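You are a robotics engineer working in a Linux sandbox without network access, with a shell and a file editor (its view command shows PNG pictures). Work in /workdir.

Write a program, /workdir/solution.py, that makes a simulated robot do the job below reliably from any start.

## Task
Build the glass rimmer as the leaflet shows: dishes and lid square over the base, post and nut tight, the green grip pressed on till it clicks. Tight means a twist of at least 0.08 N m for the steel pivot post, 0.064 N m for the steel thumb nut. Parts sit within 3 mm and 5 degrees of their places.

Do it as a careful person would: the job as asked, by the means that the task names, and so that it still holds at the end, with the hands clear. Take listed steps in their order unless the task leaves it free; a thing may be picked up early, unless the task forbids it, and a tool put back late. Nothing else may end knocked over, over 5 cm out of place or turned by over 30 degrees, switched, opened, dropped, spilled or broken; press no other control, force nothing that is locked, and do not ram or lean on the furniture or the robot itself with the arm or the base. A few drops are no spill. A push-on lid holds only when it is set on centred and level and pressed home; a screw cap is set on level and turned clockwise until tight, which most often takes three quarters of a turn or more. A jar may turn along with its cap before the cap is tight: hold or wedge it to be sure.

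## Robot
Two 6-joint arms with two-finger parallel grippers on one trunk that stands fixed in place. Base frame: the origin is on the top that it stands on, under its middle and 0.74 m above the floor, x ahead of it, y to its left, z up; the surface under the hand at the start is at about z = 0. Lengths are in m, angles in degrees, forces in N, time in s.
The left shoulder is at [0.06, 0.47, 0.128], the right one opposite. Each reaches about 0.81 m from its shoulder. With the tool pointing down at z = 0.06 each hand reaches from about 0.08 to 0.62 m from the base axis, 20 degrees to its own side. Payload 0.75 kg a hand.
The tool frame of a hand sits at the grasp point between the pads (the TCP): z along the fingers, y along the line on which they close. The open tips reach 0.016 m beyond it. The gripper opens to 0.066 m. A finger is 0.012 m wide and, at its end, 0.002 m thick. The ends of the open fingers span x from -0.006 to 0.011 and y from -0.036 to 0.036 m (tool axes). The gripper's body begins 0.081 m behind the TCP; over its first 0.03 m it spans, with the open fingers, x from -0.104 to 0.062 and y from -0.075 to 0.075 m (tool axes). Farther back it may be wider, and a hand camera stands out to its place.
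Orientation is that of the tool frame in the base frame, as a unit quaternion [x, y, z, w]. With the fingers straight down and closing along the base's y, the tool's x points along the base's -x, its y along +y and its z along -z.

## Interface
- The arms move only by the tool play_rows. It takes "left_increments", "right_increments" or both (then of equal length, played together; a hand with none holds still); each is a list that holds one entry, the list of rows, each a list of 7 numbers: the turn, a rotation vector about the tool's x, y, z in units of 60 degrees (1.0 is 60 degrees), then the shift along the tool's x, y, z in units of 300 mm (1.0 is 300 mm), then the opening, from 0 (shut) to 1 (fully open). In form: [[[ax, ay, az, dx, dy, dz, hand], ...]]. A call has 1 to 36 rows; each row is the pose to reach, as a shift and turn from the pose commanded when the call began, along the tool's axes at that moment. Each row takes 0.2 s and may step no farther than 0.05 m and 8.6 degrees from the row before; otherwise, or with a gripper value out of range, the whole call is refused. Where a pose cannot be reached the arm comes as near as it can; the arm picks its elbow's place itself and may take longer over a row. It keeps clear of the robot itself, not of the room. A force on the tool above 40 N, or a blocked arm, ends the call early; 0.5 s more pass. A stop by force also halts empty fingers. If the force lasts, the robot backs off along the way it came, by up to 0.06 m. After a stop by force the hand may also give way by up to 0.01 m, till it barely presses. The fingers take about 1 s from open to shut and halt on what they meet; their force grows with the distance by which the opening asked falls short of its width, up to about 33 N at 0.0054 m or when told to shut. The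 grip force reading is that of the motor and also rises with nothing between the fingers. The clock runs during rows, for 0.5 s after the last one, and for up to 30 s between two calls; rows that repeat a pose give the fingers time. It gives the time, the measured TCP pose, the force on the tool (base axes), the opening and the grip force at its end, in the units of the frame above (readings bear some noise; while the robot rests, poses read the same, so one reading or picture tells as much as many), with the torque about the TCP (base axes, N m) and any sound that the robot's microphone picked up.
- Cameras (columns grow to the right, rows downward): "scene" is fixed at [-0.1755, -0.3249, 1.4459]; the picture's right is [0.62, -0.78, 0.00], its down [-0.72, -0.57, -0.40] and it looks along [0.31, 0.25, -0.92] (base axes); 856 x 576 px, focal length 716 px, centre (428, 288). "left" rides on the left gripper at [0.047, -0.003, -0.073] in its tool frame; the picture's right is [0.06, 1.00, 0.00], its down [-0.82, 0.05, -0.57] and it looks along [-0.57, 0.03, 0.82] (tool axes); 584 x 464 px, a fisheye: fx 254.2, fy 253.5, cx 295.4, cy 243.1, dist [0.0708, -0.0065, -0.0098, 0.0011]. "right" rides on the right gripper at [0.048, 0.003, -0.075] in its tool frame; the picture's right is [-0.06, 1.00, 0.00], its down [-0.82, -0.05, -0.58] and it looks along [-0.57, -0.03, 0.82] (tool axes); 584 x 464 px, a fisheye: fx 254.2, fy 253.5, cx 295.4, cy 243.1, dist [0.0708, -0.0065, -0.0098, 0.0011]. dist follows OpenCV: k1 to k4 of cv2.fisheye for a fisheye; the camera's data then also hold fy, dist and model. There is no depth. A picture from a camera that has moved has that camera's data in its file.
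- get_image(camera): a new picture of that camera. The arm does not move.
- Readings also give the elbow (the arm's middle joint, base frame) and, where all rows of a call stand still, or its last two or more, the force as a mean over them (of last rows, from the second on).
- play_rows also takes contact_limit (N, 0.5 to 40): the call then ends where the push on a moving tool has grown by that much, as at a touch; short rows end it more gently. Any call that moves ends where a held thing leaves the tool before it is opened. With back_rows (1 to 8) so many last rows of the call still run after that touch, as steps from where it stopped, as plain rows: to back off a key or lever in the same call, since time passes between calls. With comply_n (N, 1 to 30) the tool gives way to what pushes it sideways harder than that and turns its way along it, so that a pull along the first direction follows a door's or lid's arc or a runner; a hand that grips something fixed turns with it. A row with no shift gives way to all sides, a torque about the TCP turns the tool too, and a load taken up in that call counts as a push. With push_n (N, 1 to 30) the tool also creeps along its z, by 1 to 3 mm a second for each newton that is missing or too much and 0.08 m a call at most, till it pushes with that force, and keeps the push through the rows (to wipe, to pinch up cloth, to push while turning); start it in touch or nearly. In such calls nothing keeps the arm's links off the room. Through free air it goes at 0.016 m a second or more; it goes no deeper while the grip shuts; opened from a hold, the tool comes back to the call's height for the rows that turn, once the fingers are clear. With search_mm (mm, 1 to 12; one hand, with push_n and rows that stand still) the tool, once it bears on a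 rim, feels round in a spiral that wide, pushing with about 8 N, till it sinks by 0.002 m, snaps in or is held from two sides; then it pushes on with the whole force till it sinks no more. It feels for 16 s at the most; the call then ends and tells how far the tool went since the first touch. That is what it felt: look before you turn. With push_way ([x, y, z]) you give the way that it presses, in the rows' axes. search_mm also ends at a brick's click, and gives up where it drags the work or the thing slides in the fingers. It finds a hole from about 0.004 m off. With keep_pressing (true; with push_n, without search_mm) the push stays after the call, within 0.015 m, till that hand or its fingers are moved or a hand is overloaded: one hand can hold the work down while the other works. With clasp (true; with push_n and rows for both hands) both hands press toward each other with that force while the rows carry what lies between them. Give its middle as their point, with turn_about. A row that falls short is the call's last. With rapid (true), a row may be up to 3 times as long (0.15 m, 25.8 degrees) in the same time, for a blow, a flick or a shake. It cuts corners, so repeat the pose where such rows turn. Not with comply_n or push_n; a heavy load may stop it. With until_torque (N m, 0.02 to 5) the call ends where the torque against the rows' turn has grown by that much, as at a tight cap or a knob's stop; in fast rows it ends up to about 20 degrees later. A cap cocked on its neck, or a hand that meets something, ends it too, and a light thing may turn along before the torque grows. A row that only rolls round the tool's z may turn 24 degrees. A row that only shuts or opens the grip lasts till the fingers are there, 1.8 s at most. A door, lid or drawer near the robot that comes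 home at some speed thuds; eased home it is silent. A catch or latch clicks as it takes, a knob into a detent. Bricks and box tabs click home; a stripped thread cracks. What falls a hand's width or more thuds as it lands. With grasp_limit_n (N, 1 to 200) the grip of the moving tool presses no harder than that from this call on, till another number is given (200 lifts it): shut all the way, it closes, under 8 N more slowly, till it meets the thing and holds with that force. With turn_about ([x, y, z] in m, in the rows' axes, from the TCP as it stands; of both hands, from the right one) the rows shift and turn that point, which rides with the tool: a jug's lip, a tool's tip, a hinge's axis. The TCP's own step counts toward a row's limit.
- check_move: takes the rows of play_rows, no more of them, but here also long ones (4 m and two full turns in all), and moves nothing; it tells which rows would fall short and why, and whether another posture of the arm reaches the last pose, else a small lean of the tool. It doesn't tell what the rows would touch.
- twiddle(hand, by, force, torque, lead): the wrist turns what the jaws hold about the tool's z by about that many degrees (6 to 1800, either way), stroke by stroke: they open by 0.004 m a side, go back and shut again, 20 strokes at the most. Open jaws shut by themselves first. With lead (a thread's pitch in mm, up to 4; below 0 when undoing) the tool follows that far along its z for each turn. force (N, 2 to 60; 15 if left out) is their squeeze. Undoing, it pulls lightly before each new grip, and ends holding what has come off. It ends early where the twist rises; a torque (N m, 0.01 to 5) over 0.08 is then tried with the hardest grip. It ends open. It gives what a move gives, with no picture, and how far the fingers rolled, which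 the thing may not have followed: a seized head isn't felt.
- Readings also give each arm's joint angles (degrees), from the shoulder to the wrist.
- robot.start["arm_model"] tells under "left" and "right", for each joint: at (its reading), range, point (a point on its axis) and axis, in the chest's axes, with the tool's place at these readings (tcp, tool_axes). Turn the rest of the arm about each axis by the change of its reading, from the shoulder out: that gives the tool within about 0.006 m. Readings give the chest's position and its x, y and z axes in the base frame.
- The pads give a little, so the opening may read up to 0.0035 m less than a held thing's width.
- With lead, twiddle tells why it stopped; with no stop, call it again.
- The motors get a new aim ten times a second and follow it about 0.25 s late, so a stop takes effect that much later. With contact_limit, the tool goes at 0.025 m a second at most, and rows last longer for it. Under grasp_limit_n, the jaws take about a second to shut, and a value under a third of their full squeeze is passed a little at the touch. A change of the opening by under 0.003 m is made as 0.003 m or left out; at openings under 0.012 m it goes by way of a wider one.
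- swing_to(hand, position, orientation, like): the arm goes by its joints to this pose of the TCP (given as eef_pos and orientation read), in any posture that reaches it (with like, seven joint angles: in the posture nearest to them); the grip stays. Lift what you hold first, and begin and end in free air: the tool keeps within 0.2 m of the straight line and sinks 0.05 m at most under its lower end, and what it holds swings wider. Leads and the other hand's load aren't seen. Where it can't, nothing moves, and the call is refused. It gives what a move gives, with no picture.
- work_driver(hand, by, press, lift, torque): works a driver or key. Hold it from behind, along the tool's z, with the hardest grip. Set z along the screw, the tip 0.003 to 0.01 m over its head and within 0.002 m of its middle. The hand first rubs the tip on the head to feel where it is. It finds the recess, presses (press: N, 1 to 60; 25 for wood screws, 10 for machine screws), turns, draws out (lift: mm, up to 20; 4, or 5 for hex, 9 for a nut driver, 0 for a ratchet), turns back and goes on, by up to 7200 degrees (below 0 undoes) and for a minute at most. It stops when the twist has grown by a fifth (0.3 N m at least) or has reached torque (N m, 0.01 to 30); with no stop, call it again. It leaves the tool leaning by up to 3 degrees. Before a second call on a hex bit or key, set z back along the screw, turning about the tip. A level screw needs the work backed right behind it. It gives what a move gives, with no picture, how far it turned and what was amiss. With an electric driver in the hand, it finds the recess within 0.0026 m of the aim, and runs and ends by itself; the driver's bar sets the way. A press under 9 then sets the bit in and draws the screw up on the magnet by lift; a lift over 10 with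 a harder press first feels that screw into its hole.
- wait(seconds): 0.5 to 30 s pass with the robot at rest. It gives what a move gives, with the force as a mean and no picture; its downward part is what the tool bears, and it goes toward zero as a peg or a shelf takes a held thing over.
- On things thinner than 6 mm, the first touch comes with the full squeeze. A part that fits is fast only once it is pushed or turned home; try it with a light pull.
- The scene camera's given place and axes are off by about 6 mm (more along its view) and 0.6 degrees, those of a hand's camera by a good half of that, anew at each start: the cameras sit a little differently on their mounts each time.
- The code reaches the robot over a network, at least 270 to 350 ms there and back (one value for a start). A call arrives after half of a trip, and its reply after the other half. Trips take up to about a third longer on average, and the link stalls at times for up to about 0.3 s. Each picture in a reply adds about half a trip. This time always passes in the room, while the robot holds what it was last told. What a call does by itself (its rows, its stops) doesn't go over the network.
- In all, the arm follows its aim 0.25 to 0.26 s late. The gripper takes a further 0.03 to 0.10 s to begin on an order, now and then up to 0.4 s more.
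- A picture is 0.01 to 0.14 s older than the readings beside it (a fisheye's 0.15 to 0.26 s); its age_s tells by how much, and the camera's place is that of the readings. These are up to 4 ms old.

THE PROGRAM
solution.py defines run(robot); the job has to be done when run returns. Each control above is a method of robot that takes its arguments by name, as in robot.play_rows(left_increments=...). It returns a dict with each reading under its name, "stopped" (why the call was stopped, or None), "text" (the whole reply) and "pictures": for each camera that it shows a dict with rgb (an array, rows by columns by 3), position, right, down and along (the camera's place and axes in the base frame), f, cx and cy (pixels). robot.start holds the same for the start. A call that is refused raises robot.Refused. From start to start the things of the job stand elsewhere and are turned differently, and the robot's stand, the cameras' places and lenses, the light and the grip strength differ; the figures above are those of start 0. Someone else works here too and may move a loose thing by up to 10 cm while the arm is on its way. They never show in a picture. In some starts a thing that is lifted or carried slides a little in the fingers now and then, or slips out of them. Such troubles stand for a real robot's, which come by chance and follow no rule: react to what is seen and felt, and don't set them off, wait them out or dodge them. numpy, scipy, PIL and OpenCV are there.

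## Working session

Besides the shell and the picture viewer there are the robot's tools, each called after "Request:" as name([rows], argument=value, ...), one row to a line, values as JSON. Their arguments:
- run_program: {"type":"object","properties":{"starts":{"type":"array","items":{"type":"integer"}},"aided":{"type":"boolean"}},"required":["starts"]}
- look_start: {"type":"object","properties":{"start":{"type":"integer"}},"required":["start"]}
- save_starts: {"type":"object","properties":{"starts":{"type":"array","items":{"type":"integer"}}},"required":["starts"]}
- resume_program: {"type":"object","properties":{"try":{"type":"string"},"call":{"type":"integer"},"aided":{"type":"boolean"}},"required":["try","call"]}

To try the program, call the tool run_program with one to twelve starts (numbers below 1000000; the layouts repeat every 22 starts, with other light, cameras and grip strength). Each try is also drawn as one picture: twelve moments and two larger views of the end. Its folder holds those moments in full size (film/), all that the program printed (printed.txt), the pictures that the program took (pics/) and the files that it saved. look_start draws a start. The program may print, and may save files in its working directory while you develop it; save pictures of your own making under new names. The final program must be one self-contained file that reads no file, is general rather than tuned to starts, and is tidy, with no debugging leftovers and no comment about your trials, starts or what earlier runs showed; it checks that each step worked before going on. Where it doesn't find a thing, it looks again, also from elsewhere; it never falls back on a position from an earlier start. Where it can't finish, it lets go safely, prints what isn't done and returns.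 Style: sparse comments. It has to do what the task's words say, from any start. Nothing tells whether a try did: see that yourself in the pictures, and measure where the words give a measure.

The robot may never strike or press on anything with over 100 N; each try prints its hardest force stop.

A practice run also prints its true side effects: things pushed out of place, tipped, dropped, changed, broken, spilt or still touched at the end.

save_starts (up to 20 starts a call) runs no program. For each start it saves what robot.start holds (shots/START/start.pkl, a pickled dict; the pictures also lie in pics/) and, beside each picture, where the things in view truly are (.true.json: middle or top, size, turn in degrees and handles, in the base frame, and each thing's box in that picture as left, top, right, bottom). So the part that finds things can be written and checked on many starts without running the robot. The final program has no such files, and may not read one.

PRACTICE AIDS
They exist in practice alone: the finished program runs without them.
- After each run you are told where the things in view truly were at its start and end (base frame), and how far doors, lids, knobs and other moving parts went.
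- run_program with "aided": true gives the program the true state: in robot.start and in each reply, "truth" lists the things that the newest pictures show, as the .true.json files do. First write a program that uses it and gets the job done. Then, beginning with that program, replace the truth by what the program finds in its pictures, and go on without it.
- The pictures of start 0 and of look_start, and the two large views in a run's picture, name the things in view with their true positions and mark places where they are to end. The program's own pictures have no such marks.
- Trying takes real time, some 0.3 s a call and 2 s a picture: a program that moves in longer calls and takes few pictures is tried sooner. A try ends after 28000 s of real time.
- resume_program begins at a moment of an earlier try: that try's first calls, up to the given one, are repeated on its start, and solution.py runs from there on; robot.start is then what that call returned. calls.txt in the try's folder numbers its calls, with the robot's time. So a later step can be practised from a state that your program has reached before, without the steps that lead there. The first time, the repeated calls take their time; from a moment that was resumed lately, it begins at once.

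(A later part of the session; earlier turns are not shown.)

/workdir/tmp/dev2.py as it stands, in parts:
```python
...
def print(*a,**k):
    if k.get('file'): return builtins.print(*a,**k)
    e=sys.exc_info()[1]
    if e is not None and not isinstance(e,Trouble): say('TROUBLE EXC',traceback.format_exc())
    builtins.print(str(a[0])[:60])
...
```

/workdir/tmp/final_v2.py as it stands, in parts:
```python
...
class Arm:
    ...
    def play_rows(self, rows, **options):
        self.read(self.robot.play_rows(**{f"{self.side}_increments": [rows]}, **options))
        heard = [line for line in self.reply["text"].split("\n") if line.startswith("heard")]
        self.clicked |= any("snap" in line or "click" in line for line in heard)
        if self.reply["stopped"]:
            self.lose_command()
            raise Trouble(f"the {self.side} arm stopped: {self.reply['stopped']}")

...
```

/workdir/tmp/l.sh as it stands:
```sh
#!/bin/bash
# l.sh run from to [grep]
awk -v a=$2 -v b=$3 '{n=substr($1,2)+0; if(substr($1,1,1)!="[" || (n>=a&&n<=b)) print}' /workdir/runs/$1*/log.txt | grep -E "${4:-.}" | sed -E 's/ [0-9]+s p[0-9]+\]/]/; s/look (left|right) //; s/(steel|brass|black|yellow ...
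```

```bash
cd /workdir && cat src/g_plan.py; cat tmp/p1.py tmp/p2.py; cat build.sh
```

```text
# ---------------------------------------------------------------- keeping clear

FINGER = np.array([(0.003, 0.002, 0.012, 0.004), (0.002, 0.005, 0.001, 0.007), (0, 0.01, -0.018, 0.013),
                   (-0.003, 0.016, -0.05, 0.021)])
BODY = np.array([(0.048, 0, -0.085, 0.022), (0, 0.058, -0.097, 0.02), (0, -0.058, -0.097, 0.02), (0, 0.025, -0.1, 0.025),
                 (0, -0.025, -0.1, 0.025), (-0.05, 0, -0.11, 0.028), (-0.097, 0, -0.115, 0.032), (0, 0, -0.15, 0.045),
                 (0, 0, -0.2, 0.045)])
ARM_FOOT = np.array([(0, 0, z, 0.068) for z in (0.03, 0.08, 0.13)]
                    + [(*(heading(a) * 0.095), 0.01) for a in np.arange(24) * 15 * DEG])


def placed(T, balls):
    return np.c_[apply(T, balls[:, :3]), balls[:, 3]]


def hand_balls(width):
    finger = FINGER + (0, width / 2, 0, 0)
    return np.vstack([BODY, finger, finger * (1, -1, 1, 1)])


def apart(a, b):
    return float((cdist(a[:, :3], b[:, :3]) - a[:, 3:] - b[:, 3]).min())


def room(balls):
    """Distance to the side wall, the back wall, the leaflet's stand and the robot's own pole."""
    x, y, z, r = balls.T
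    leaflet = np.maximum(0.88 * (0.51 + 0.55 * z - x), 0.15 - y)
    return float((np.min([AREA[1][1] - y, 0.67 - x, leaflet, np.hypot(x, y) - 0.045], axis=0) - r).min())


class Planner:
    """Chooses poses and ways that keep the hands and their loads clear of everything."""

    def __init__(self, arms, parts):
        self.arms, self.parts = arms, parts

    def obstacles(self, arm, ignore=(), margin=0.0):
        balls = [placed(upright(a.chain.points[0] * (1, 1, 0)), ARM_FOOT) for a in self.arms]
        balls += [placed(p.pose, p.balls) + (0, 0, 0, margin) for p in self.parts if not p.lost and p not in ignore]
        return np.vstack(balls)

    def hand_clearance(self, T, obstacles, width, load=None):
        hand = placed(T, hand_balls(width))
        balls = hand if load is None else np.vstack([hand, placed(T, load)])
        return min((hand[:len(BODY), 2] - BODY[:, 3]).min() - 0.012, room(balls), apart(balls, obstacles))

    def clearance(self, arm, q, *setting):
        reach = heading(q[0] * arm.chain.axes[0][2]) * np.sin(q[1]) + EZ * np.cos(q[1])
        elbow = np.r_[arm.chain.points[1] + 0.3 * reach, 0.05][None]
        return min(room(elbow), self.hand_clearance(arm.tool(q), *setting))

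    def strain(self, arm, T, *setting):
        """How awkward a pose is. Infinite if it is out of reach or touches something."""
        q = arm.solve(T) if self.hand_clearance(T, *setting) > 0 else None
        free = -1 if q is None else self.clearance(arm, q, *setting)
        if free < 0 or q[2] < 22 * DEG or abs(q[5]) > 163 * DEG:
            return np.inf
        beyond = lambda value, limit, scale: max(0, (value - limit * DEG) / (scale * DEG)) ** 2
        joints = beyond(abs(q[5]), 130, 30) + beyond(q[2], 125, 20) + beyond(-q[2], -45, 20) + beyond(-q[4], -35, 15)
        lean = np.pi - tilt_of(T)
        return 3 * max(0, 1 - free / 0.02) ** 2 + (lean / (30 * DEG)) ** 2 + joints + 3 * norm(T[:3, 3] - arm.chain.points[0])

    def near(self, point):
        return [a for a in self.arms if norm((point - a.chain.points[0])[:2]) < 0.66]

    def hub(self, arm):
        return down((0.32, 0.3 * arm.sign, 0.21))

    def route(self, arm, goal):
        """Poses that lead up, across and down to the goal, no higher than need be."""
        held = arm.held
        load = placed(held.hold, held.balls) if held else None
        balls = np.vstack([hand_balls(arm.width)] + ([load] if held else []))
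        obstacles = self.obstacles(arm, [held], 0.015)

        def raised(T, level):
            for U in (T, down(T[:3, 3], hand_yaw(T))):
                U = shifted(U, EZ * max(0, level - (placed(U, balls) @ (0, 0, 1, -1)).min()))
                if arm.solve(U) is not None:
                    return U
            return T

        def least(poses):
            legs = [arm.line(b, 0.4, begin=arm.solve(a)) for a, b in zip(poses, poses[1:])]
            return min(self.clearance(arm, q, obstacles, arm.width, load) for leg in legs for q in leg)

        best, hub = (-np.inf, [goal]), self.hub(arm)[:3, 3]
        cramped = bool(min(norm((T[:3, 3] - arm.chain.points[0])[:2]) for T in (arm.tool(), goal)) < 0.22
                       and abs(wrap(hand_yaw(goal) - hand_yaw(arm.tool()))) > 40 * DEG)
        for level in (0.055, 0.095, 0.14)[2 * self.parts[1].lost:]:
            a, b = raised(arm.tool(), level), raised(goal, level)
            detour = [a] + [raised(down(hub, hand_yaw(T)), level) for T in (a, b)] + [b]
            for way in [detour] * cramped + [[a, b]] + [detour] * (level > 0.1):
                if all(arm.solve(T) is not None for T in way):
                    best = max(best, (least(way), way + [goal]), key=lambda option: option[0])
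                    if best[0] > -0.002:
                        return best[1]
        return best[1]

    def viewpoint(self, part, yaw=None, arms=None):
        """An arm and a pose from which its camera sees the part from close by."""
        point, options = apply(part.pose, part.middle), []
        height = max(point[2] + (0.06 if part.small else 0.085), (placed(part.pose, part.balls) @ (0, 0, 1, 1)).max() + 0.04)
        for arm in arms or self.near(point):
            obstacles = self.obstacles(arm, margin=0.01)
            wanted = hand_yaw(arm.tool()) if yaw is None else yaw
            for turn, lean, up in product(np.arange(-5, 7) * 30 * DEG, (0, -20 * DEG, 20 * DEG), (0, 0.05)):
                T = down(point, wanted + turn, lean) @ frame(None, (0.01, 0, point[2] - height - up))
                cost = self.strain(arm, T, obstacles, FULL) + (0.3 if yaw is None else 2) * turn ** 2 + 20 * up
                options.append((cost, arm, T))
        return cheapest(options, f"no view of the {part.name}", Arm.may_go)

    def end_view(self, part):
        """An arm and a pose from which its camera sees one end of a part that lies on its side."""
        point, options = apply(part.pose, part.middle), []
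        for arm, end, yaw, lean in product(self.near(point), (0.1, -0.1), np.arange(12) * 30 * DEG, (0, 20 * DEG, -20 * DEG)):
            eye, T = point + end * part.pose[:3, 2] + EZ * 0.14, down((0, 0, 0), yaw, lean)
            T = shifted(T, eye - (T @ arm.mount)[:3, 3])
            sight = np.c_[np.linspace(eye, point, 20), np.linspace(0, 0.015, 20)]
            if unit(point - eye) @ (T @ arm.mount)[:3, 2] > 0.7 and apart(sight, placed(T, hand_balls(FULL)[len(BODY):])) > 0:
                options.append((self.strain(arm, T, self.obstacles(arm, margin=0.01), FULL), arm, T))
        return cheapest(options, f"no view of the {part.name}'s end", Arm.may_go)

    def side_view(self, base):
        """An arm and a pose from which its camera sees the whole stack, with the post behind it."""
        options = []
        for arm, turn, lean in product(self.arms, np.arange(-3, 4) * 10 * DEG, (10 * DEG, 18 * DEG)):
            yaw = yaw_of(base.pose) + turn
            T = down(base.pose[:3, 3] - heading(yaw) * 0.115 + EZ * 0.06, yaw, lean)
            options.append((self.strain(arm, T, self.obstacles(arm), FULL) + 4 * turn ** 2, arm, T))
        return cheapest(options, "no view of the rimmer's side")

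    def ways(self, part, pose, arms, direct=False):
        options, ignore = [], [part] + [p for p in self.parts if p.fitted and part.fitted]
        holders = [p for p in self.parts if part.small and p.eyed and not p.lost and norm((p.pose - pose)[:2, 3]) < RIM]
        for arm in arms:
            obstacles = np.vstack([self.obstacles(arm, ignore + holders)] + [placed(p.pose, p.beads) for p in holders])
            for way in [w for w in grasps(part, pose) if w.direct or not direct]:
                cost = way.cost + self.strain(arm, way.tool(pose), obstacles, way.opening)
                if cost < np.inf:
                    options.append((cost + self.strain(arm, way.tool(pose, 0.05), obstacles, way.opening), arm, way))
        return options

    def grasp(self, part):
        """An arm and a way for it to take the part: so that it can be fitted, or else set down better than it lies."""
        allowed = lambda arm, way: arm.may_go(way.tool(part.pose)) and arm.may_go(way.tool(part.pose, 0.05))
        options, complaint = self.ways(part, part.pose, self.near(part.pose[:3, 3])), f"no way to take the {part.name}"
        choice, sequels = cheapest(options, complaint, allowed), {}
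        if choice[1].direct:
            return choice

        def sequel(arm, hold):
            key = (arm.side, *np.round(hold[:3, 2 * (not part.eyed):], 3).flat)
            if key not in sequels:
                sequels[key] = min([cost for cost, _ in self.rests(arm, part, hold)] + [200])
            return sequels[key]

        options = [option for option in options[::1 + part.eyed * len(options) // 15] if not option[2].direct]
        return cheapest([(cost + sequel(arm, inv(way.tool(part.pose)) @ part.pose), arm, way) for cost, arm, way in options],
                        complaint, allowed)

    def rests(self, arm, part, hold):
        """Tool poses that set the part on a free place: on its feet if the hand can do that, else on its side."""
        obstacles, load, options = self.obstacles(arm, [part], 0.012), placed(hold, part.balls), []
        turns = [0] + [10, -10, 20, -20] * (part.small and part.kind != "post") + [90, -90, 80, -80, 100, -100, 180] * part.small
        leans = [0] if abs(hold[1, 2]) > 0.7 else np.arctan2(-hold[0, 2], -hold[2, 2]) + np.array(turns) * DEG
        for lean, yaw in product([a for a in leans if np.cos(a) > 0.2], np.arange(12) * 30 * DEG):
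            T = down((0, 0, 0), yaw, lean)
            pose = T @ hold
            awry = 30 * min(1, tilt_of(pose) ** 2) + 25 * max(0, tilt_of(pose) - np.pi / 2)
            if any(cost < awry for cost, _ in options):
                break
            T = shifted(T, EZ * (0.0005 - lowest(part, pose)) - pose[:3, 3] * (1, 1, 0))
            places = [shifted(T, (x, y * arm.sign, 0)) for x, y in product((0.44, 0.4, 0.48, 0.3, 0.2), (0.04, 0, 0.07, -0.05))]
            for U in [U for U in places if self.hand_clearance(U, obstacles, 0.045, load) > 0][::3 if part.small else 1]:
                on_board = np.abs(placed(U, load)[:, 1]).max() > 0.125
                cost = awry + 50 * on_board + 2 * ((U @ hold)[0, 3] < 0.35) + self.strain(arm, U, obstacles, 0.045, load)
                if cost < np.inf and arm.solve(shifted(U, EZ * 0.08)) is not None:
                    options.append((cost, U))
        afterwards = lambda U: min([o[0] for o in self.ways(part, U @ hold, [arm], part.eyed)] + [60])
        options = sorted(options, key=lambda option: option[0])[:None if part.eyed else 8]
        return [(cost + (afterwards(U) if part.eyed or tilt_of(U @ hold) > 1 else 0), U) for cost, U in options]

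    def drag(self, base, goal):
        """An arm and a way to take the base by its wall and slide it to the goal."""
        options = []
        for arm, way in product(self.arms, grasps(base, base.pose)):
            obstacles, ends = self.obstacles(arm, [base]), (base.pose @ way.local, goal @ way.local)
            cost = sum(self.strain(arm, T, obstacles, way.opening) for T in ends)
            if cost < np.inf:
                hold, begin = inv(way.local), arm.solve(ends[0])
                path = arm.line(ends[1], 1, hold[:3, 3], begin)
                free = min(self.clearance(arm, q, obstacles, 0.01, placed(hold, base.balls)) for q in path[::2])
                options.append((cost + abs(path[-1][5] - begin[5]) + 500 * max(0, 0.01 - free), arm, way))
        return cheapest(options, "no way to slide the base")

    def prop(self, arm, base):
        """A tool pose with the shut fingers on the base's floor, leaning away from the post."""
        obstacles, options = self.obstacles(arm, [base]), []
        for turn, lean in product(np.arange(5) * 15, (35, 30)):
            T = down(apply(base.pose, (-0.007, 0, 0.007)), yaw_of(base.pose) + np.pi + turn * DEG * arm.sign, -lean * DEG)
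            T = T @ frame(None, -TIP)
            options.append((self.strain(arm, T, obstacles, 0) + abs(turn - 45) / 15 + (35 - lean) / 2, T))
        return cheapest(options, "no way to hold the base")[0]


def cheapest(options, complaint, allowed=lambda *choice: True):
    for cost, *choice in sorted(options, key=lambda option: option[0])[:60]:
        if cost < np.inf and allowed(*choice):
            return choice
    raise Trouble(complaint)


class Grasp:
    """The fingers close over a point of the part, which lies so deep between them and is that thick."""

    def __init__(self, part, point, yaw, bite, thickness, lean=0.0, direct=True, roll=0.0):
        self.part = part
        self.local = down(point, yaw, lean) @ frame(rot(EX * roll)) @ frame(None, (-0.002, 0, bite - TIP[2]))
        self.point, self.thickness, self.opening = point, thickness, thickness + 0.018
        self.direct, self.cost = direct, (lean / (20 * DEG)) ** 2 if direct else 30 + 10 * abs(lean) + 20 * abs(roll)

    def tool(self, pose, back=0.0):
        """The tool's pose for that pose of the part. The fingertips stay above what it lies on, or leans on."""
        T = pose @ self.local
        leaning = self.part.small and 15 * DEG < tilt_of(pose) < 70 * DEG
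        short = lowest(self.part, pose) + (0.0105 if leaning else 0.001) - apply(T, BLADE[:2])[:, 2].min()
        return T @ frame(None, (0, 0, -back - max(0, short) / max(0.5, -T[2, 2])))


def grasps(part, pose):
    up = pose[2, :3]
    round_about = np.arctan2(up[1], up[0]) * part.small + np.arange(24) * 15 * DEG
    walls = lambda r, z, bite, thickness, direct: [
        Grasp(part, heading(a) * r + EZ * z, a + side, bite, thickness, 0, direct)
        for a in round_about[2:-1] for side in (np.pi / 2, -np.pi / 2)]
    if part.kind == "sponge":
        return walls(0.039, 0.014, 0.0045, 0.026, True)
    if part.eyed:
        ring = [Grasp(part, PIVOT + EZ * 0.005, np.pi, 0.0035, 2 * EYE)] * (part.kind != "base")
        if part.kind == "lid":
            return ring + [Grasp(part, EZ * 0.012, a, 0.006, 0.0216, 0, False) for a in round_about]
        return ring + walls(0.0586, part.height - 0.005, 0.008, 0.004, False)
    z, bite, thickness = WAISTS[part.kind]
    if part.kind == "post" and up[2] < 0.7:
        z = POST_BALANCE
    ways = [Grasp(part, EZ * z, a, bite + 0.003 * abs(np.sin(lean)), thickness, lean, abs(lean) < 21 * DEG)
            for a in round_about for lean in np.arange(-18, 18) * 10 * DEG]
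    if part.kind != "post":
        ways += [Grasp(part, part.middle, a, 0.004, part.height, 0, False, roll) for a in round_about for roll in (90 * DEG, -90 * DEG)]
    upward = lambda way: up @ way.local[:3, :3]
    return [w for w in ways if abs(upward(w)[1]) < 0.15 and upward(w)[2] < -np.cos((25 if up[2] > 0.98 else 52) * DEG)]


WAISTS = {"spacer": (0.006, 0.003, 0.026), "nut": (0.0105, 0.004, 0.03), "grip": (0.013, 0.006, 0.028),
          "post": (0.078, 0.009, 0.014)}
POST_BALANCE = 0.047
exec(open('/workdir/tmp/lib.py').read())
from PIL import Image
def pic(run,n):
    f=glob.glob(f'runs/{run}/pics/{n:03d}_*.json')[0];p=json.load(open(f));p['rgb']=np.array(Image.open(f[:-4]+'png').convert('RGB'));return Shot(p)
P=rimmer_parts();base,post=P[:2]
B=upright((.2875,.0017,0),179*DEG)
if __name__=='__main__':
  ims=[];corr=np.eye(4)
  for n in (168,197,208,211,232,252):
    shot=pic('053_start242',n)
    if n in(168,232,252):
        fit=max([search(shot,base.shape,shifted(B,(dx,dy,0)),doubts(.006,.004,2.5*DEG,4*DEG)) for dx in(-.02,0,.02) for dy in (-.02,0,.02)],key=lambda f:f.score);corr=B@inv(fit.pose)
        if n==168: c0=corr
    shot.pose=corr@shot.pose
    stud=apply(B,PIVOT);fits=[]
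    if n>168:
      for z in {197:(.05,),208:(.025,)}.get(n,(.013,)):
        for t,a in [(0,0)]+[(t,a) for t in (7,14,21) for a in range(0,360,30)]*(n>208):
            T=frame(rot(heading(a*DEG)*t*DEG),stud+EZ*z);fits.append(search(shot,post.shape,T,doubts(.002,.002,3*DEG,.001),(),1))
      f=max(fits,key=lambda f:f.score);print(n,f'{f.score:.2f}','foot',(f.pose[:3,3]-stud)*1e3,'lean',f.pose[:2,2]/DEG,'cam',shot.pose[:3,3]*1e3,shot.pose[:3,2]/DEG)
    ims.append(zoom(shot,[(base.shape,B)]+[(post.shape,f.pose)]*(n>168) if n>168 else [(base.shape,B)],shot.project(stud+EZ*.06),125,2.6))
  cv2.imwrite('tmp/a.png',np.vstack([np.hstack(ims[:3]),np.hstack(ims[3:])]))
exec(open('/workdir/tmp/p1.py').read().split("if __na"+"me__")[0])
F=sorted(int(f.split('/')[-1].split('_')[0]) for f in glob.glob('runs/053_start242/pics/*.json'))
t0=time.time()
for n in [110,114,168]+[n for n in F if n>250][:42]:
    shot=pic('053_start242',n)
    uv=shot.project(apply(B,PIVOT))
    if not shot.sees(uv) or norm((shot.pose-B)[:2,3])>.2: continue
    fit=max([search(shot,base.shape,shifted(B,(dx,dy,0)),doubts(.006,.004,2.5*DEG,4*DEG),(),1) for dx in(-.02,0,.02) for dy in (-.02,0,.02)],key=lambda f:f.score)
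    if fit.score<.4: print(n,'no base');continue
    shot.pose=B@inv(fit.pose)@shot.pose;stud=apply(B,PIVOT)
    T=frame(None,shot.pose[:3,3]);t=time.time();r=leaning(shot,post,stud,[(base.shape,B)])
    print(n,np.round(shot.pose[:3,3]*1e3),[(round(f.score,2),round(f.seen,2),np.round((f.pose[:3,3]-stud)*1e3).tolist(),np.round(f.pose[:2,2]/DEG).tolist()) for f in r],f'{time.time()-t:.1f}s')
#!/bin/bash
# build.sh [checkpoint.pkl|-] [stop index]   (dev build);  build.sh final
cd /workdir
if [ "$1" = final ]; then cat src/*.py > solution.py; else
cat src/[a-y]*.py tmp/dev.py tmp/dev2.py > solution.py
if [ -n "$1" -a "$1" != - ]; then echo "RESUME='$(base64 -w0 $1)'" >> solution.py; else echo "RESUME=None" >> solution.py; fi
echo "STOP=${2:-0};INJECT=${INJECT:-0};SEED=${SEED:-0}" >> solution.py; fi
python -c "import solution" && echo built
```

```bash
cd /workdir && cat tmp/dev.py tmp/dev2.py; cat src/c_shapes.py | sed -n 60,148p; ls runs/052*/ | head -80; cat runs/053*242*/printed.txt
```

```text
# ---- development harness
import pickle, io, base64, time, traceback, zlib
np.set_printoptions(precision=1,suppress=True,linewidth=200)
NAMES={'black rimmer base':'black base','steel pivot post':'steel post','yellow sponge ring':'yellow sponge','white salt dish':'white dish','pink sugar dish':'pink dish','red spice dish':'red dish','black rimmer lid':'black lid','steel thumb nut':'steel nut','green lid grip':'green grip','brass spacer':'brass spacer'}
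def tpose(x):
    p=np.array(x['centre'],float)
    if x['size'][0]>.15: p=p-heading(x['yaw']*DEG)*(x['size'][0]/2-.06)
    p[2]-=x['size'][2]/2
    if not x.get('tilt'): p[2]=x['foot_top_z'][0]
    return upright(p,x.get('yaw',0)*DEG)
class Tap:
    def __init__(s,r):
        s.r=r;s.start=r.start;s.Refused=r.Refused;s.n=0;s.f=open('log.txt','w');s.truth=r.start.get('truth');s.clock=0;s.pics=0
        s.shots=open('shots.pkl','wb');s.last={a:b for a,b in r.start.items() if a not in('text','pictures','truth')};pickle.dump(dict(r.start),s.shots)
    def say(s,*a):
        print(f'[{s.n} {s.clock:.0f}s p{s.pics}]',*a,file=s.f,flush=True)
    def __getattr__(s,name):
        def call(**k):
            try: r=getattr(s.r,name)(**k)
            except s.r.Refused as e:
                s.say('REFUSED',name,e);raise
            s.n+=1;s.clock=r.get('clock',s.clock);s.pics+=name=='get_image'
            if r.get('truth'): s.truth=r['truth']
            if name=='get_image': pickle.dump(dict(n=s.n,side=k['camera'],pic=dict(r['pictures'][k['camera']]),last=s.last,truth=r.get('truth')),s.shots);s.shots.flush()
            elif 'clock' in r: s.last={a:b for a,b in r.items() if a not in('text','pictures','truth')}
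            known=('stops so far','head pan','clock','left_','right_','chest','left joints allow','right joints allow')
            extra=[l for l in r.get('text','').split('\n') if l and not l.startswith(known)]
            if name not in('get_image','check_move') and (r.get('stopped') or name!='play_rows' or len(extra)>0): s.say('  >',name,{a:b for a,b in k.items() if 'incr' not in a},' | '.join(extra)[:600])
            return r
        return call
TAP=None
def say(*a): TAP.say(*a)
def show(T): return f'{np.round(T[:3,3]*1e3,1)} yaw {yaw_of(T)/DEG:.1f} z {np.round(T[:2,2]/DEG,1)}'
def showg(g): return f'{np.round(g[:3]*1e3,1)}mm {np.round(g[3:]/DEG,1)}deg'
def true(part):
    L=[x for x in TAP.truth or [] if NAMES.get(x['name'])==part.name]
    return min(L,key=lambda x:norm(np.array(x['centre'])-part.pose[:3,3])) if L else None
def showt(part):
    x=true(part);return 'unseen' if x is None else f"{np.round(tpose(x)[:3,3]*1e3)} yaw {x.get('yaw')} tilt {x.get('tilt')}"
class _P(pickle.Pickler):
    def persistent_id(s,o):
        if o is TAP: return 'robot'
        if isinstance(o,type) and globals().get(o.__name__) is o and o.__module__==Tap.__module__: return o.__name__
class _U(pickle.Unpickler):
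    def persistent_load(s,k): return TAP if k=='robot' else globals()[k]
def checkpoint(job,name):
    b=io.BytesIO();_P(b).dump((TAP.n,job));open(f'ck_{name}_{TAP.n}.pkl','wb').write(zlib.compress(b.getvalue()));say('== checkpoint',name)
def snap(shot,items,name):
    im=(255*(shot.rgb[...,::-1]/255.)**.7).astype(np.uint8);im=cv2.resize(im,None,fx=2,fy=2,interpolation=cv2.INTER_CUBIC)
    for k,(shape,T,bl) in enumerate(items):
        keep,rows,uv,n=visible_edges(shot,shape,T,bl)
        for p in uv[keep]: cv2.circle(im,tuple(np.rint(((p+.5)*2-.5)*8).astype(int).tolist()),7,[(0,255,0),(255,0,255),(255,255,0)][k%3],-1,cv2.LINE_AA,3)
    cv2.imwrite(f'o{TAP.n:04d}_{name}.jpg',im[::-1,::-1],[1,88])
def run(robot):
    global TAP
    TAP=Tap(robot)
    try:
        job=None
        if RESUME:
            TAP.n,job=_U(io.BytesIO(zlib.decompress(base64.b64decode(RESUME)))).load()
            for p,f in zip(job.parts,rimmer_parts()):
                for k,v in vars(f).items():
                    if k not in('pose','hold','lost','fitted','done'): setattr(p,k,v)
            vars(job).setdefault('rounds',0);vars(job).setdefault('misses',[]);job.grip=job.parts[11]
            for a in job.arms: vars(a).setdefault('clicked',False)
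        main(TAP,job)
    except Exception as e:
        say(traceback.format_exc());print('EXC',repr(e)[:200])


# ---- logging wrappers
def wrap_method(cls,name,before=None,after=None):
    f=getattr(cls,name)
    def g(s,*a,**k):
        c=before(s,*a,**k) if before else None
        r=f(s,*a,**k)
        if after: after(c,r,s,*a,**k)
        return r
    setattr(cls,name,g)
def rel(part):
    x=true(part)
    if x is None: return 'unseen'
    T=tpose(x)
    if part.small: d=apply(part.pose,[0,0,part.height/2])-x['centre']
    else: d=(part.pose-T)[:3,3]
    return f"err {np.round(d*1e3,1)}"+(f" yaw {wrap(yaw_of(part.pose)-yaw_of(T))/DEG:.1f}" if part.eyed else '')+(f" tilt {tilt_of(part.pose)/DEG:.0f}/{x['tilt']}" if x['tilt']>1 or tilt_of(part.pose)>.03 else '')
LAST=[]
_search=search
def search(*a,**k):
    f=_search(*a,**k);LAST.append(f);del LAST[:-16];return f
ITEMS=[]
def _flush():
    if ITEMS:
        shot,n=ITEMS[0];m=TAP.n;TAP.n=n;snap(shot,ITEMS[1:],shot.arm.side);TAP.n=m;ITEMS.clear()
def _shot(c,r,s,arm): _flush();ITEMS.append((r,TAP.n))
wrap_method(Map,'shoot',None,_shot)
def _pre(s,shot,part=None,*a,**k): LAST.clear();return (part or shot.arm.held).pose,shot.arm.held and shot.arm.held.hold
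def _scores(): return '/'.join(f'{f.score:.2f}' for f in LAST)+f' s{LAST[-1].seen:.2f}'
EACH=[]
def _track(c,r,s,shot,part,alone=False):
    ITEMS.extend((p.shape,p.pose,s.blockers(p)) for p in s.parts if p is part or p.fitted and part is s.base)
    n=1+sum(p.fitted for p in s.parts)*(part is s.base and not alone);n=n if n>1 and r else 0
    top=[p for p in s.parts if p.eyed and p.fitted]
    say('  see',part.name,'/'.join(f'{f.score:.2f}' for f in LAST[:len(LAST)-n]),f's{LAST[0].seen:.2f}',' '.join(f'{f.score*100:.0f}' for f in LAST[len(LAST)-n:]),'' if r else 'MISS','d',np.round(gap(c[0],part.pose)[:3]*1e3,1),rel(part),('skews '+' '.join(f'{s.skew(p)/DEG:.1f}' for p in top)) if top and part is s.base else '')
wrap_method(Hands,'track',_pre,_track)
def _refit(c,r,s,shot):
    p=shot.arm.held;ITEMS.append((p.shape,p.pose,()));say('  held',p.name,_scores(),'d',showg(gap(c[1],p.hold)),rel(p))
wrap_method(Hands,'refit',_pre,_refit)
def _note(c,r,s,shot,part,fit):
    ITEMS.append((part.shape,part.pose,()));say(' NOTE',part.name,f'{fit.score:.2f}',np.round(part.pose[:3,3]*1e3),rel(part))
wrap_method(Hands,'note',None,_note)
wrap_method(Hands,'take',lambda s,arm,part,way,*a:say('TAKE',arm.side,part.name,'direct' if way.direct else 'STAGE',f'yaw {hand_yaw(way.tool(part.pose))/DEG:.0f} lean {180-tilt_of(way.tool(part.pose))/DEG:.0f}',np.round(arm.solve(way.tool(part.pose))/DEG)),lambda c,r,s,arm,*a:say(' width',arm.width,arm.reply[arm.side+'_finger_force']))
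wrap_method(Hands,'inspect',lambda s,p:say('INSPECT',p.name))
wrap_method(Hands,'survey',lambda s,a,st:say('SURVEY',a.side,st))
wrap_method(Hands,'set_down',lambda s,a:say('SET DOWN',a.held.name))
wrap_method(Hands,'let_go',None,lambda c,r,s,a,k:say(' let go'))
wrap_method(Arm,'push',None,lambda c,r,s,goal,*a:say(' push',showg(gap(goal,s.tool())),s.force,s.held and np.round(apply(s.tool()@s.held.hold,PIVOT*s.held.eyed)[2]*1e3,1)))
wrap_method(Arm,'settle',lambda *a,**k:TAP.n,lambda c,r,s,goal,*a,**k:say('  settle',r,TAP.n-c,showg(gap(goal,s.tool()))))
ROLLS=[]
def _roll(c,r,s,a):
    if a>0: ROLLS.append(f"{'*' if a<.3 else ''}{r*100:.0f}")
    elif ROLLS: say(' rolls',' '.join(ROLLS));ROLLS.clear()
wrap_method(Arm,'roll',None,_roll)
def _fix(s,part,z,*a):
    if ROLLS: say(' rolls',' '.join(ROLLS));ROLLS.clear()
    c=PIVOT*part.eyed;say('FIX',part.name,np.round((apply(part.pose,c)-apply(s.place(part,z),c))*1e3,1),f'skew {s.skew(part)/DEG:.1f}' if part.eyed else '','TRUE',showt(part),'base',showt(s.base))
wrap_method(Job,'fix',_fix)
wrap_method(Job,'mate',lambda s,a,top,*k,**kk:say('MATE',a.held.name,top))
wrap_method(Job,'fit',lambda s,p:(checkpoint(s,p.kind),say('FIT',p.name,f'cpu {time.process_time():.0f}')))
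def _init(s,*a):
    Exception.__init__(s,*a);say('TROUBLE',*a,[f.name for f in traceback.extract_stack() if f.name not in('g','_init','run','main','<module>')][-7:]);_flush()
Trouble.__init__=_init
wrap_method(Job,'on_rimmer',None,lambda c,r,s,p:r and say('THERE',p.name,show(p.pose),showt(p)))
wrap_method(Job,'prepare',None,lambda c,r,s:say('LOST',[p.name for p in s.parts if p.lost],[np.round(a.errors[:6]/DEG,1) for a in s.arms]))
import sys,builtins
def print(*a,**k):
    if k.get('file'): return builtins.print(*a,**k)
    e=sys.exc_info()[1]
    if e is not None and not isinstance(e,Trouble): say('TROUBLE EXC',traceback.format_exc())
    builtins.print(str(a[0])[:60])
PF=[]
def _pl(c,r,s,commands,**k):
    if not PF: PF.append(open('poses.txt','w'))
    T=s.tool();print(TAP.n,s.side[0],len(commands),np.round(T[:3,3]*1e3,1),'z',np.round(T[:2,2]/DEG,1),'cmd',np.round(gap(T,s.tool(s.command))[:3]*1e3,1),'dq',np.round((s.q-c)/DEG,2).tolist(),'lead',np.round((s.command-s.q)/DEG,2).tolist(),'F',s.force,'w',s.width,file=PF[0],flush=True)
wrap_method(Arm,'send',lambda s,*a,**k:s.q,_pl)
def main(robot,J):
    J=J or Job(robot)
    try:
        if STOP:
            J.parts[STOP:]=[p for p in J.parts[STOP:]]
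            f=Job.fit
            def fit(s,p):
                if s.parts.index(p)>=STOP: checkpoint(s,p.kind);raise KeyboardInterrupt
                f(s,p)
            Job.fit=fit
        J.build();J.attempt(J.recover);say('BUILT',tskews());print('built')
    except KeyboardInterrupt: say('PAUSED')
    finally: _flush()
def tskews():
    t={x['name']:x for x in TAP.truth or []};B=t.get('black rimmer base')
    return B and [round(float(-apply(inv(tpose(B)),tpose(t[k])[:3,3])[1]/.082/DEG),1) for k in ('white salt dish','pink sugar dish','red spice dish','black rimmer lid') if k in t]
def _quiet(s,*a):
    global say
    old=say;say=lambda *a:a[0]=='FIX' or old(*a);return old
def _skews(c,r,s):
    global say
    say=c;ITEMS[1:]=[(p.shape,p.pose,()) for p in s.parts if p.eyed];say('SKEWS',[round(s.skew(p)/DEG,1) for p in r],'true',np.array(tskews()))
wrap_method(Job,'measure_skews',_quiet,_skews)
wrap_method(Job,'nudge',None,lambda c,r,s,p,b:say('NUDGE',p.name,round(b*1e3,1),round(r*1e3,1)))
wrap_method(Hands,'tell_ends',None,lambda c,r,s,shot,p:say('ENDS',np.round(p.pose[:3,2],2),rel(p)))
# ---- practice drops
DROPS={};ARMED=[None]
def _plan_drops(J):
    rng=np.random.default_rng(int(abs(TAP.start['left_eef_pos'][0]*1e4+TAP.start['right_eef_pos'][1]*1e7))+SEED)
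    weights=np.array([0,5,1.5,1,1,1,1,1,1,1.5,3,2.5])*[not p.done for p in J.parts]
    for i in rng.choice(12,min(INJECT,(weights>0).sum()),False,weights/weights.sum()):
        DROPS[J.parts[i]]=[('lift',1),('travel',rng.uniform(.2,.9)),('travel',rng.uniform(.2,.9)),('travel',1)][rng.integers(4)]
    say('DROPS',[(p.name,w,round(f,2)) for p,(w,f) in DROPS.items()])
def _arm(when):
    def f(s,*a,**k):
        arm=s if when=='lift' else a[0]
        ARMED[0]=arm.held in DROPS and DROPS[arm.held][0]==when
    return f
def _disarm(*a,**k): ARMED[0]=None
wrap_method(Arm,'rise',_arm('lift'),_disarm);wrap_method(Job,'bring',_arm('travel'),_disarm)
_send=Arm.send
def _dropping(s,commands,**k):
    if ARMED[0] and s.held in DROPS:
        when,f=DROPS[s.held]
        if when=='lift' or norm(gap(s.tool(),s.tool(commands[-1]))[:2])>.05:
            del DROPS[s.held];ARMED[0]=None
            _send(s,list(commands[:max(1,int(f*len(commands)))]))
            s.grip=min(1,(s.width+(.02 if s.held.soft else .008))/FULL);_send(s,[s.command]*5);s.grip=0.;_send(s,[s.command]*2);s.lose_command()
            say('DROP',s.held.name,when,np.round((s.tool()@s.held.hold)[:3,3]*1e3));raise Trouble('dropped')
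    _send(s,commands,**k)
Arm.send=_dropping
wrap_method(Job,'build',lambda s:INJECT and _plan_drops(s))

def lid_shape():
    s = eye_shape(0.007).tube(0, 0, RIM, 0, 0.004).tube(0, 0, 0.0108, 0.004, 0.016, 3, 0.5)
    s.tube(0, 0, 0.0048, 0.016, 0.025, 3, 0.5).circle(0, 0.0042, 0.026, 8, 0.5)
    s.circle(0, 0.0108, 0.016, 16, 0.5).circle(0, 0.0108, 0.004, 16, 0.5)
    return s.circle(0, RIM, 0.004, 90, 1, (12, 348)).circle(0, RIM, 0.0003, 70, 1, (12, 348))


def base_shape():
    s = Shape().circle(0, RIM, 0.026, 90).circle(0, 0.0573, 0.026, 40, 0.5).circle(0, 0.0595, 0, 70, 1, (24, 336))
    s.circle(0, 0.0569, 0.0074, 40, 0.4)
    half, end, corner = 0.019, 0.1, 0.015
    for z in (0, 0.006):
        for side in (-1, 1):
            s.line((RIM, side * half, z), (end - corner, side * half, z), 8)
            s.circle(end - corner, corner, z, 7, 1, (0, 90 * side), side * (half - corner))
        s.line((end, corner - half, z), (end, half - corner, z), 3)
    s.tube(0.081, 0, 0.0185, 0, 0.006).tube(0.068, 0, 0.0185, 0, 0.006)
    s.tube(ARM_LENGTH, 0, 0.004, 0.006, 0.0168, 4).circle(ARM_LENGTH, 0.0035, 0.0173, 10)
    return s.tube(0, 0.0573, RIM, 0, 0.026, 4).tube(0, 0, RIM, 0, 0.006)


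def side_shape(part, seam):
    """What shows of a layer in the closed stack: its two sides and, by that weight, its level edges."""
    s = Shape().circle(0, 0.0597, 0.0003, 120, seam)
    if part.kind == "lid":
        return s.tube(0, 0, RIM, 0, 0.004, 5).tube(0, 0, 0.0108, 0.004, 0.016, 7).circle(0, 0.0597, 0.0037, 120, seam)
    return s.tube(0, 0, RIM, 0, part.height - 0.002, 14)


def post_shape():
    s = Shape().tube(0, 0, 0.012, 0, 0.019, 4, 0.5).circle(0, 0.0119, 0, 20, 0.5).circle(0, 0.012, 0.019, 30)
    s.tube(0, 0, 0.007, 0.02, 0.0917, 14, 0.6).circle(0, 0.007, 0.02, 12).circle(0, 0.007, 0.0917, 20)
    s.tube(0, 0, 0.004, 0.093, 0.1056, 4).circle(0, 0.004, 0.1056, 12, 0.6)
    return s.circle(0, 0.0063, 0.093, 14, 0.6).circle(0, 0.003, 0.107, 10, 0.6)


def sponge_shape():
    s = Shape().tube(0, 0.026, 0.052, 0, 0.017, 3).circle(0, 0.052, 0.017, 70).circle(0, 0.0518, 0, 70)
    return s.circle(0, 0.026, 0.017, 35).circle(0, 0.026, 0, 35, 0.5)


def nut_shape():
    s = Shape().tube(0, 0.0042, 0.0147, 0.006, 0.017, 3, 0.6).tube(0, 0.0042, 0.009, 0, 0.006)
    s.circle(0, 0.0147, 0.017, 36).circle(0, 0.0147, 0.006, 36, 0.6).circle(0, 0.009, 0.004, 16, 0.5)
    return s.circle(0, 0.009, 0, 24, 0.8).circle(0, 0.0042, 0.017, 18).circle(0, 0.0042, 0, 18)


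def grip_shape():
    s = Shape().tube(0, 0, 0.014, 0.0034, 0.016, 4).tube(0, 0, 0.011, 0, 0.0195)
    s.fillets = [(Shape().circle(0, 0.01, 0.016, 40), 0.004, 0, 90), (Shape().circle(0, 0.014, 0.0034, 36, 0.8), 0, -50, 0)]
    s.circle(0, 0.014, 0.0034, 12, 0).circle(0, 0.0125, 0.02, 12, 0)
    return s.circle(0, 0.011, 0, 24, 0.7).circle(0, 0.0052, 0, 14)


# Ranges of log(red / green), log(green / blue) and brightness against the surroundings.
COLOURS = {"black": ((-0.2, 0.2), (-0.4, 0.2), (0, 1.15)), "white": ((-0.15, 0.15), (-0.2, 0.2), (0.8, 9)),
           "pink": ((0.25, 0.72), (-0.45, 0.08), (0.4, 9)), "red": ((0.68, 3), (-0.4, 0.5), (0.1, 9)),
           "yellow": ((-0.1, 0.25), (0.27, 3), (0.4, 9)), "green": ((-3, -0.1), (0.25, 3), (0.1, 9)),
           "brass": ((0.08, 0.7), (0.2, 3), (0.1, 9)), "steel": ((-0.2, 0.2), (-0.35, 0.22), (0.2, 9))}


class Part:
    """A part's measures and what is known of its place. Its frame lies at the middle of its underside."""

    def __init__(self, name, shape, radius, height, core, seat):
        self.name, self.shape, self.radius, self.height, self.seat = name, shape, radius, height, seat
        self.colour, self.kind = name.split()
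        self.core = Shape().circle(0, *core, 24).edges[:, :3]
        self.eyed, self.small, self.soft = self.kind in ("base", "dish", "lid"), radius < 0.03, self.kind == "sponge"
        self.balls, self.beads = shape.balls(), shape.balls(0.002)
        self.middle = EZ * (0.018 if self.kind == "post" else height / 2 if self.small else height)
        self.pose = self.hold = None
        self.lost, self.fitted, self.done, self.seen = True, False, False, False
        if self.eyed:
            shape.with_lug()


def rimmer_parts():
    """The parts in the leaflet's order, each with the height at which it sits in the end."""
    dish = lambda colour, seat: Part(f"{colour} dish", dish_shape(), RIM, 0.022, (0.04, 0.002), seat)
    spacer = lambda seat: Part("brass spacer", ring_shape(0, 0.013, 0.012, rods=3), 0.013, 0.012, (0.0103, 0.007), seat)
    return [Part("black base", base_shape(), RIM, 0.026, (0.04, 0.004), 0),
            Part("steel post", post_shape(), 0.012, 0.107, (0.0095, 0.019), 0.0075),
            Part("yellow sponge", sponge_shape(), 0.052, 0.017, (0.039, 0.01), 0.006),
            dish("white", 0.026), spacer(0.036), dish("pink", 0.048), spacer(0.058), dish("red", 0.07), spacer(0.08),
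            Part("black lid", lid_shape(), RIM, 0.004, (0.04, 0.002), 0.092),
            Part("steel nut", nut_shape(), 0.0147, 0.017, (0.009, 0.015), 0.101),
            Part("green grip", grip_shape(), 0.0137, 0.02, (0.008, 0.01), 0.108)]
runs/052_start220/:
calls.txt
ck_base_48.pkl
ck_dish_267.pkl
ck_dish_390.pkl
ck_dish_508.pkl
ck_grip_849.pkl
ck_lid_604.pkl
ck_nut_640.pkl
ck_post_66.pkl
ck_spacer_338.pkl
ck_spacer_431.pkl
ck_spacer_559.pkl
ck_sponge_219.pkl
film
film.png
log.txt
o0005_right.jpg
o0008_right.jpg
o0012_right.jpg
o0015_right.jpg
o0018_right.jpg
o0020_right.jpg
o0022_right.jpg
o0024_right.jpg
o0027_right.jpg
o0031_left.jpg
o0033_left.jpg
o0035_left.jpg
o0037_left.jpg
o0039_left.jpg
o0041_left.jpg
o0043_left.jpg
o0045_left.jpg
o0048_left.jpg
o0050_left.jpg
o0053_left.jpg
o0056_left.jpg
o0058_left.jpg
o0066_right.jpg
o0069_right.jpg
o0071_right.jpg
o0075_right.jpg
o0078_right.jpg
o0080_right.jpg
o0082_right.jpg
o0084_right.jpg
o0089_left.jpg
o0095_right.jpg
o0105_right.jpg
o0108_right.jpg
o0128_right.jpg
o0140_right.jpg
o0142_right.jpg
o0154_right.jpg
o0156_right.jpg
o0169_right.jpg
o0187_right.jpg
o0200_right.jpg
o0215_right.jpg
o0224_right.jpg
o0227_right.jpg
o0229_right.jpg
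o0234_right.jpg
o0236_right.jpg
o0238_right.jpg
o0242_right.jpg
o0245_right.jpg
o0251_right.jpg
o0261_right.jpg
o0267_right.jpg
o0270_right.jpg
o0279_right.jpg
o0282_right.jpg
o0285_right.jpg
o0287_right.jpg
o0289_right.jpg
o0294_right.jpg
o0303_right.jpg
o0307_right.jpg
Trouble: the fingers missed the steel post.
Trouble: the steel post can't be made out.
Trouble: the steel post can't be made out.
Trouble: the steel post is nowhere to be seen.
Trouble: the steel post is nowhere to be seen.
Trouble: the steel post is nowhere to be seen.
Trouble: the steel post is nowhere to be seen.
Trouble: the steel post is nowhere to be seen.
Not done: steel post, yellow sponge, white dish, brass spacer, pink dish, brass spacer, red dish, brass spacer, black lid, steel nut, green grip, squaring the dishes and the lid
```

```bash
cd /workdir && head -c 600 runs/053_start242/calls.txt; echo; grep -n "" runs/053_start242/calls.txt | sed -n 85,135p | cut -c1-150; ls runs/053_start242/pics | grep json | tr '\n' ' ' | cut -c1-900; cat runs/053_start242/pics/208_*.json
```

```text
1 2.7 s play_rows
2 4.3 s play_rows
3 6.6 s play_rows
4 8.2 s play_rows
5 8.5 s get_image
6 14.6 s play_rows
7 17.3 s play_rows
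8 17.6 s get_image
9 20.6 s play_rows
10 25.9 s play_rows
11 27.4 s play_rows
12 27.7 s get_image
13 32.8 s play_rows
14 35.5 s play_rows
15 35.8 s get_image
16 39.3 s play_rows
17 46.6 s play_rows
18 47.0 s get_image
19 56.2 s play_rows
20 56.5 s get_image
21 65.3 s play_rows
22 65.6 s get_image
23 74.2 s play_rows
24 74.5 s get_image
25 86.4 s play_rows
26 94.4 s play_rows
27 94.7 s get_image
28 105.0 s play_rows
29 107.0 s play_rows
30 110.3 s play_rows
31 111.7 s 
85:85 260.7 s play_rows
86:86 266.8 s play_rows
87:87 267.1 s get_image
88:88 273.6 s play_rows
89:89 279.7 s play_rows
90:90 280.0 s get_image
91:91 286.6 s play_rows
92:92 290.5 s play_rows
93:93 290.8 s get_image
94:94 295.2 s play_rows
95:95 299.1 s play_rows
96:96 299.4 s get_image
97:97 303.8 s play_rows
98:98 311.9 s play_rows
99:99 313.6 s play_rows
100:100 313.9 s get_image
101:101 322.5 s play_rows
102:102 324.3 s play_rows
103:103 332.4 s play_rows
104:104 334.4 s play_rows
105:105 334.8 s get_image
106:106 343.5 s play_rows
107:107 345.5 s play_rows
108:108 349.0 s play_rows
109:109 349.3 s get_image
110:110 353.1 s play_rows
111:111 356.6 s play_rows
112:112 356.9 s get_image
113:113 360.8 s play_rows
114:114 366.3 s play_rows
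115:115 366.8 s get_image
116:116 372.8 s play_rows
117:117 378.3 s play_rows
118:118 378.6 s get_image
119:119 384.6 s play_rows
120:120 386.6 s play_rows
121:121 387.0 s get_image
122:122 389.6 s play_rows
123:123 391.6 s play_rows
124:124 391.9 s get_image
125:125 394.4 s play_rows
126:126 401.0 s play_rows
127:127 401.3 s get_image
128:128 408.5 s play_rows
129:129 415.1 s play_rows
130:130 415.4 s get_image
131:131 419.2 s play_rows
132:132 419.6 s get_image
133:133 426.0 s play_rows
134:134 426.3 s get_image
135:135 428.9 s play_rows
000_left.json 000_right.json 000_scene.json 006_right.json 010_right.json 016_right.json 020_right.json 025_right.json 028_right.json 031_right.json 034_right.json 039_right.json 046_left.json 050_left.json 054_left.json 059_left.json 063_left.json 066_left.json 068_left.json 071_left.json 075_left.json 078_left.json 084_left.json 088_left.json 090_left.json 100_left.json 105_left.json 110_right.json 114_left.json 117_right.json 121_left.json 124_right.json 129_left.json 135_right.json 140_left.json 143_right.json 147_left.json 150_right.json 154_left.json 157_right.json 160_left.json 164_right.json 166_right.json 168_right.json 172_right.json 175_right.json 181_right.json 183_right.json 185_right.json 191_left.json 197_right.json 208_right.json 211_right.json 232_right.json 239_right.json 252_right.json 257_left.json 259_left.json 262_right.json 264_right.json 268_left.json 271_right.js
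{"position": [0.1645, 0.003, 0.1753], "right": [-0.0374, 0.9986, -0.0391], "down": [0.7974, 0.0533, 0.6011], "along": [0.6023, -0.0087, -0.7982], "f": 254.2, "cx": 295.4, "cy": 243.1, "fy": 253.5, "dist": [0.0708, -0.0065, -0.0098, 0.0011], "model": "fisheye", "age_s": 0.202}
```

```bash
cd /workdir && for r in runs/052_*; do echo $r; tmp/v.sh ${r#runs/} 40 135 | cut -c1-170 | sed -n '/FIT steel post/,/rolls/p' | head -40; done; cat tmp/v.sh
```

```text
runs/052_start220
runs/052_start225
runs/052_start230
#!/bin/bash
# v.sh run from to [extra]
W=${W:-150} /workdir/tmp/l.sh $1 $2 $3 "TROUBLE|BUILT|FIT|LOST|SKEWS|NUDGE|THERE|NOTE|TAKE|SET|ENDS|DROP|  >${4:+|$4}" | sed -E "s/\['_run.*'attempt',//; s/\['build', 'attempt', //; s/'//g" | grep -v "J.build"
```

```bash
cd /workdir && grep -n get_image runs/053_start242/calls.txt | awk '{print NR": "$0}' | sed -n 42,58p; ls runs/053_start242/pics | grep json | tail -n +4 | awk '{print NR": "$0}' | sed -n 44,56p; sed -n '/FIT steel post/,/rolls/p' runs/052_start225/log.txt | cut -c1-190
```

```text
42: 137:137 435.7 s get_image
43: 140:140 439.7 s get_image
44: 146:146 447.3 s get_image
45: 148:148 449.8 s get_image
46: 150:150 452.9 s get_image
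47: 155:155 467.0 s get_image
48: 161:161 481.2 s get_image
49: 171:171 493.9 s get_image
50: 174:174 498.5 s get_image
51: 194:194 523.8 s get_image
52: 201:201 532.6 s get_image
53: 213:213 567.0 s get_image
54: 217:217 582.6 s get_image
55: 219:219 591.7 s get_image
56: 222:222 603.9 s get_image
57: 224:224 613.2 s get_image
58: 227:227 622.8 s get_image
44: 181_right.json
45: 183_right.json
46: 185_right.json
47: 191_left.json
48: 197_right.json
49: 208_right.json
50: 211_right.json
51: 232_right.json
52: 239_right.json
53: 252_right.json
54: 257_left.json
55: 259_left.json
56: 262_right.json
[75 248s p23] FIT steel post cpu 32
[75 248s p23] INSPECT steel post
[77 253s p24]  NOTE steel post 0.62 [ 320. -429.    7.] err [-7.3 -6.  -1. ]
[79 259s p25]   see black base 0.66 s1.00   d [ 0.6 -0.2 -0. ] err [ 3.3 -4.8  0. ] yaw -1.1 
[79 259s p25] TAKE right steel post direct yaw -118 lean 0 [ 10. -11. 130.  -0.  60. 124.]
[82 268s p26]   see steel post 0.59 s1.00   d [0.  0.2 0.5] err [-7.2 -5.7 -0.5] 
[85 272s p27]   see steel post 0.64 s1.00   d [-0.2 -0.3  0.7] err [-7.4 -6.   0.1] 
[89 278s p27]   settle True 3 [ 0.  -0.1 -0.4]mm [ 0.1 -0.2 -0.2]deg
[90 278s p28]   see steel post 0.61 s1.00   d [-0.  -0.   0.1] err [-7.4 -6.   0.3] 
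[91 280s p28]  width 0.0131 32.8
[92 280s p29]   held steel post 0.61/0.61/0.61 s0.77 d [-0.1 -0.2 -0.3]mm [0.1 0.1 0. ]deg err [-7.6 -6.2  0.5]
[94 283s p30]   held steel post 0.63/0.63/0.63 s0.78 d [0.7 0.4 0.1]mm [-0.3  0.6  0. ]deg err [-7.7 -5.8 -0.6]
[98 296s p31]   see black base 0.64 s0.75   d [-0.7  1.2  0.1] err [ 2.7 -3.6  0.1] yaw -0.7 
[101 304s p31]  push [ 3.2 -2.2 14.9]mm [-1.5 -0.1  0.2]deg [ 4.   2.3 17.5] None
[104 309s p32]   held steel post 0.67/0.67/0.67 s0.78 d [ 0.2 -0.1 -0.3]mm [ 0.1 -0.  -0. ]deg err [ 1.1 -3.9  1.1]
[104 309s p32]   see black base 0.59 s0.46   d [-0.4 -0.8  0. ] err [ 2.3 -4.5  0.1] yaw -0.8 
[104 309s p32] MATE steel post 0.018
[113 321s p32]   settle False 8 [-0.1 -0.6 -1.9]mm [-0.1 -0.1  0.2]deg
[114 321s p33]   held steel post 0.67/0.67/0.67 s0.78 d [ 0.  -0.1 -0.2]mm [ 0.1 -0.  -0. ]deg err [ 1.6 -4.   0.8]
[114 321s p33]   see black base 0.56 s0.40   d [ 0.2  0.1 -0. ] err [ 2.5 -4.3  0.1] yaw -0.8 
[115 324s p33]  push [-0.7 -0.4  5.1]mm [ 0.  -0.2 -0. ]deg [-0.1  0.1  9.4] 14.1
[116 326s p33]  let go
[116 326s p33] FIX steel post [-0.4 -0.3  1.1]  TRUE [188.  -1.  13.] yaw -71.0 tilt 0 base [270.  -1.   0.] yaw -180.0 tilt 0
[117 326s p34]   see black base 0.52 s0.67 50 62  d [-0.3 -0.1  0. ] err [ 2.3 -4.4  0.1] yaw -0.5 
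[133 347s p34]  rolls *13 *9 *14 *11 *10 *12 *11 *13 *12 *10 *12 *13 *15
```

```bash
cd /workdir && cat > solution.py <<'E'
def run(robot):
    def tell(r,tag):
        for x in r.get('truth') or []:
            if 'post' in x['name'] or 'base' in x['name']: print(tag,{k:v for k,v in x.items() if k in('name','centre','size','tilt','yaw','foot_top_z')})
    s=robot.start;print({k:s[k] for k in s if k.startswith('right_')})
    tell(robot.get_image(camera='right'),'held')
    g=(s['right_grip_width']+.012)/.066
    robot.play_rows(right_increments=[[[0,0,0,0,0,0,g]]*3])
    tell(robot.get_image(camera='right'),'free')
E
```

```text
(no output)
```

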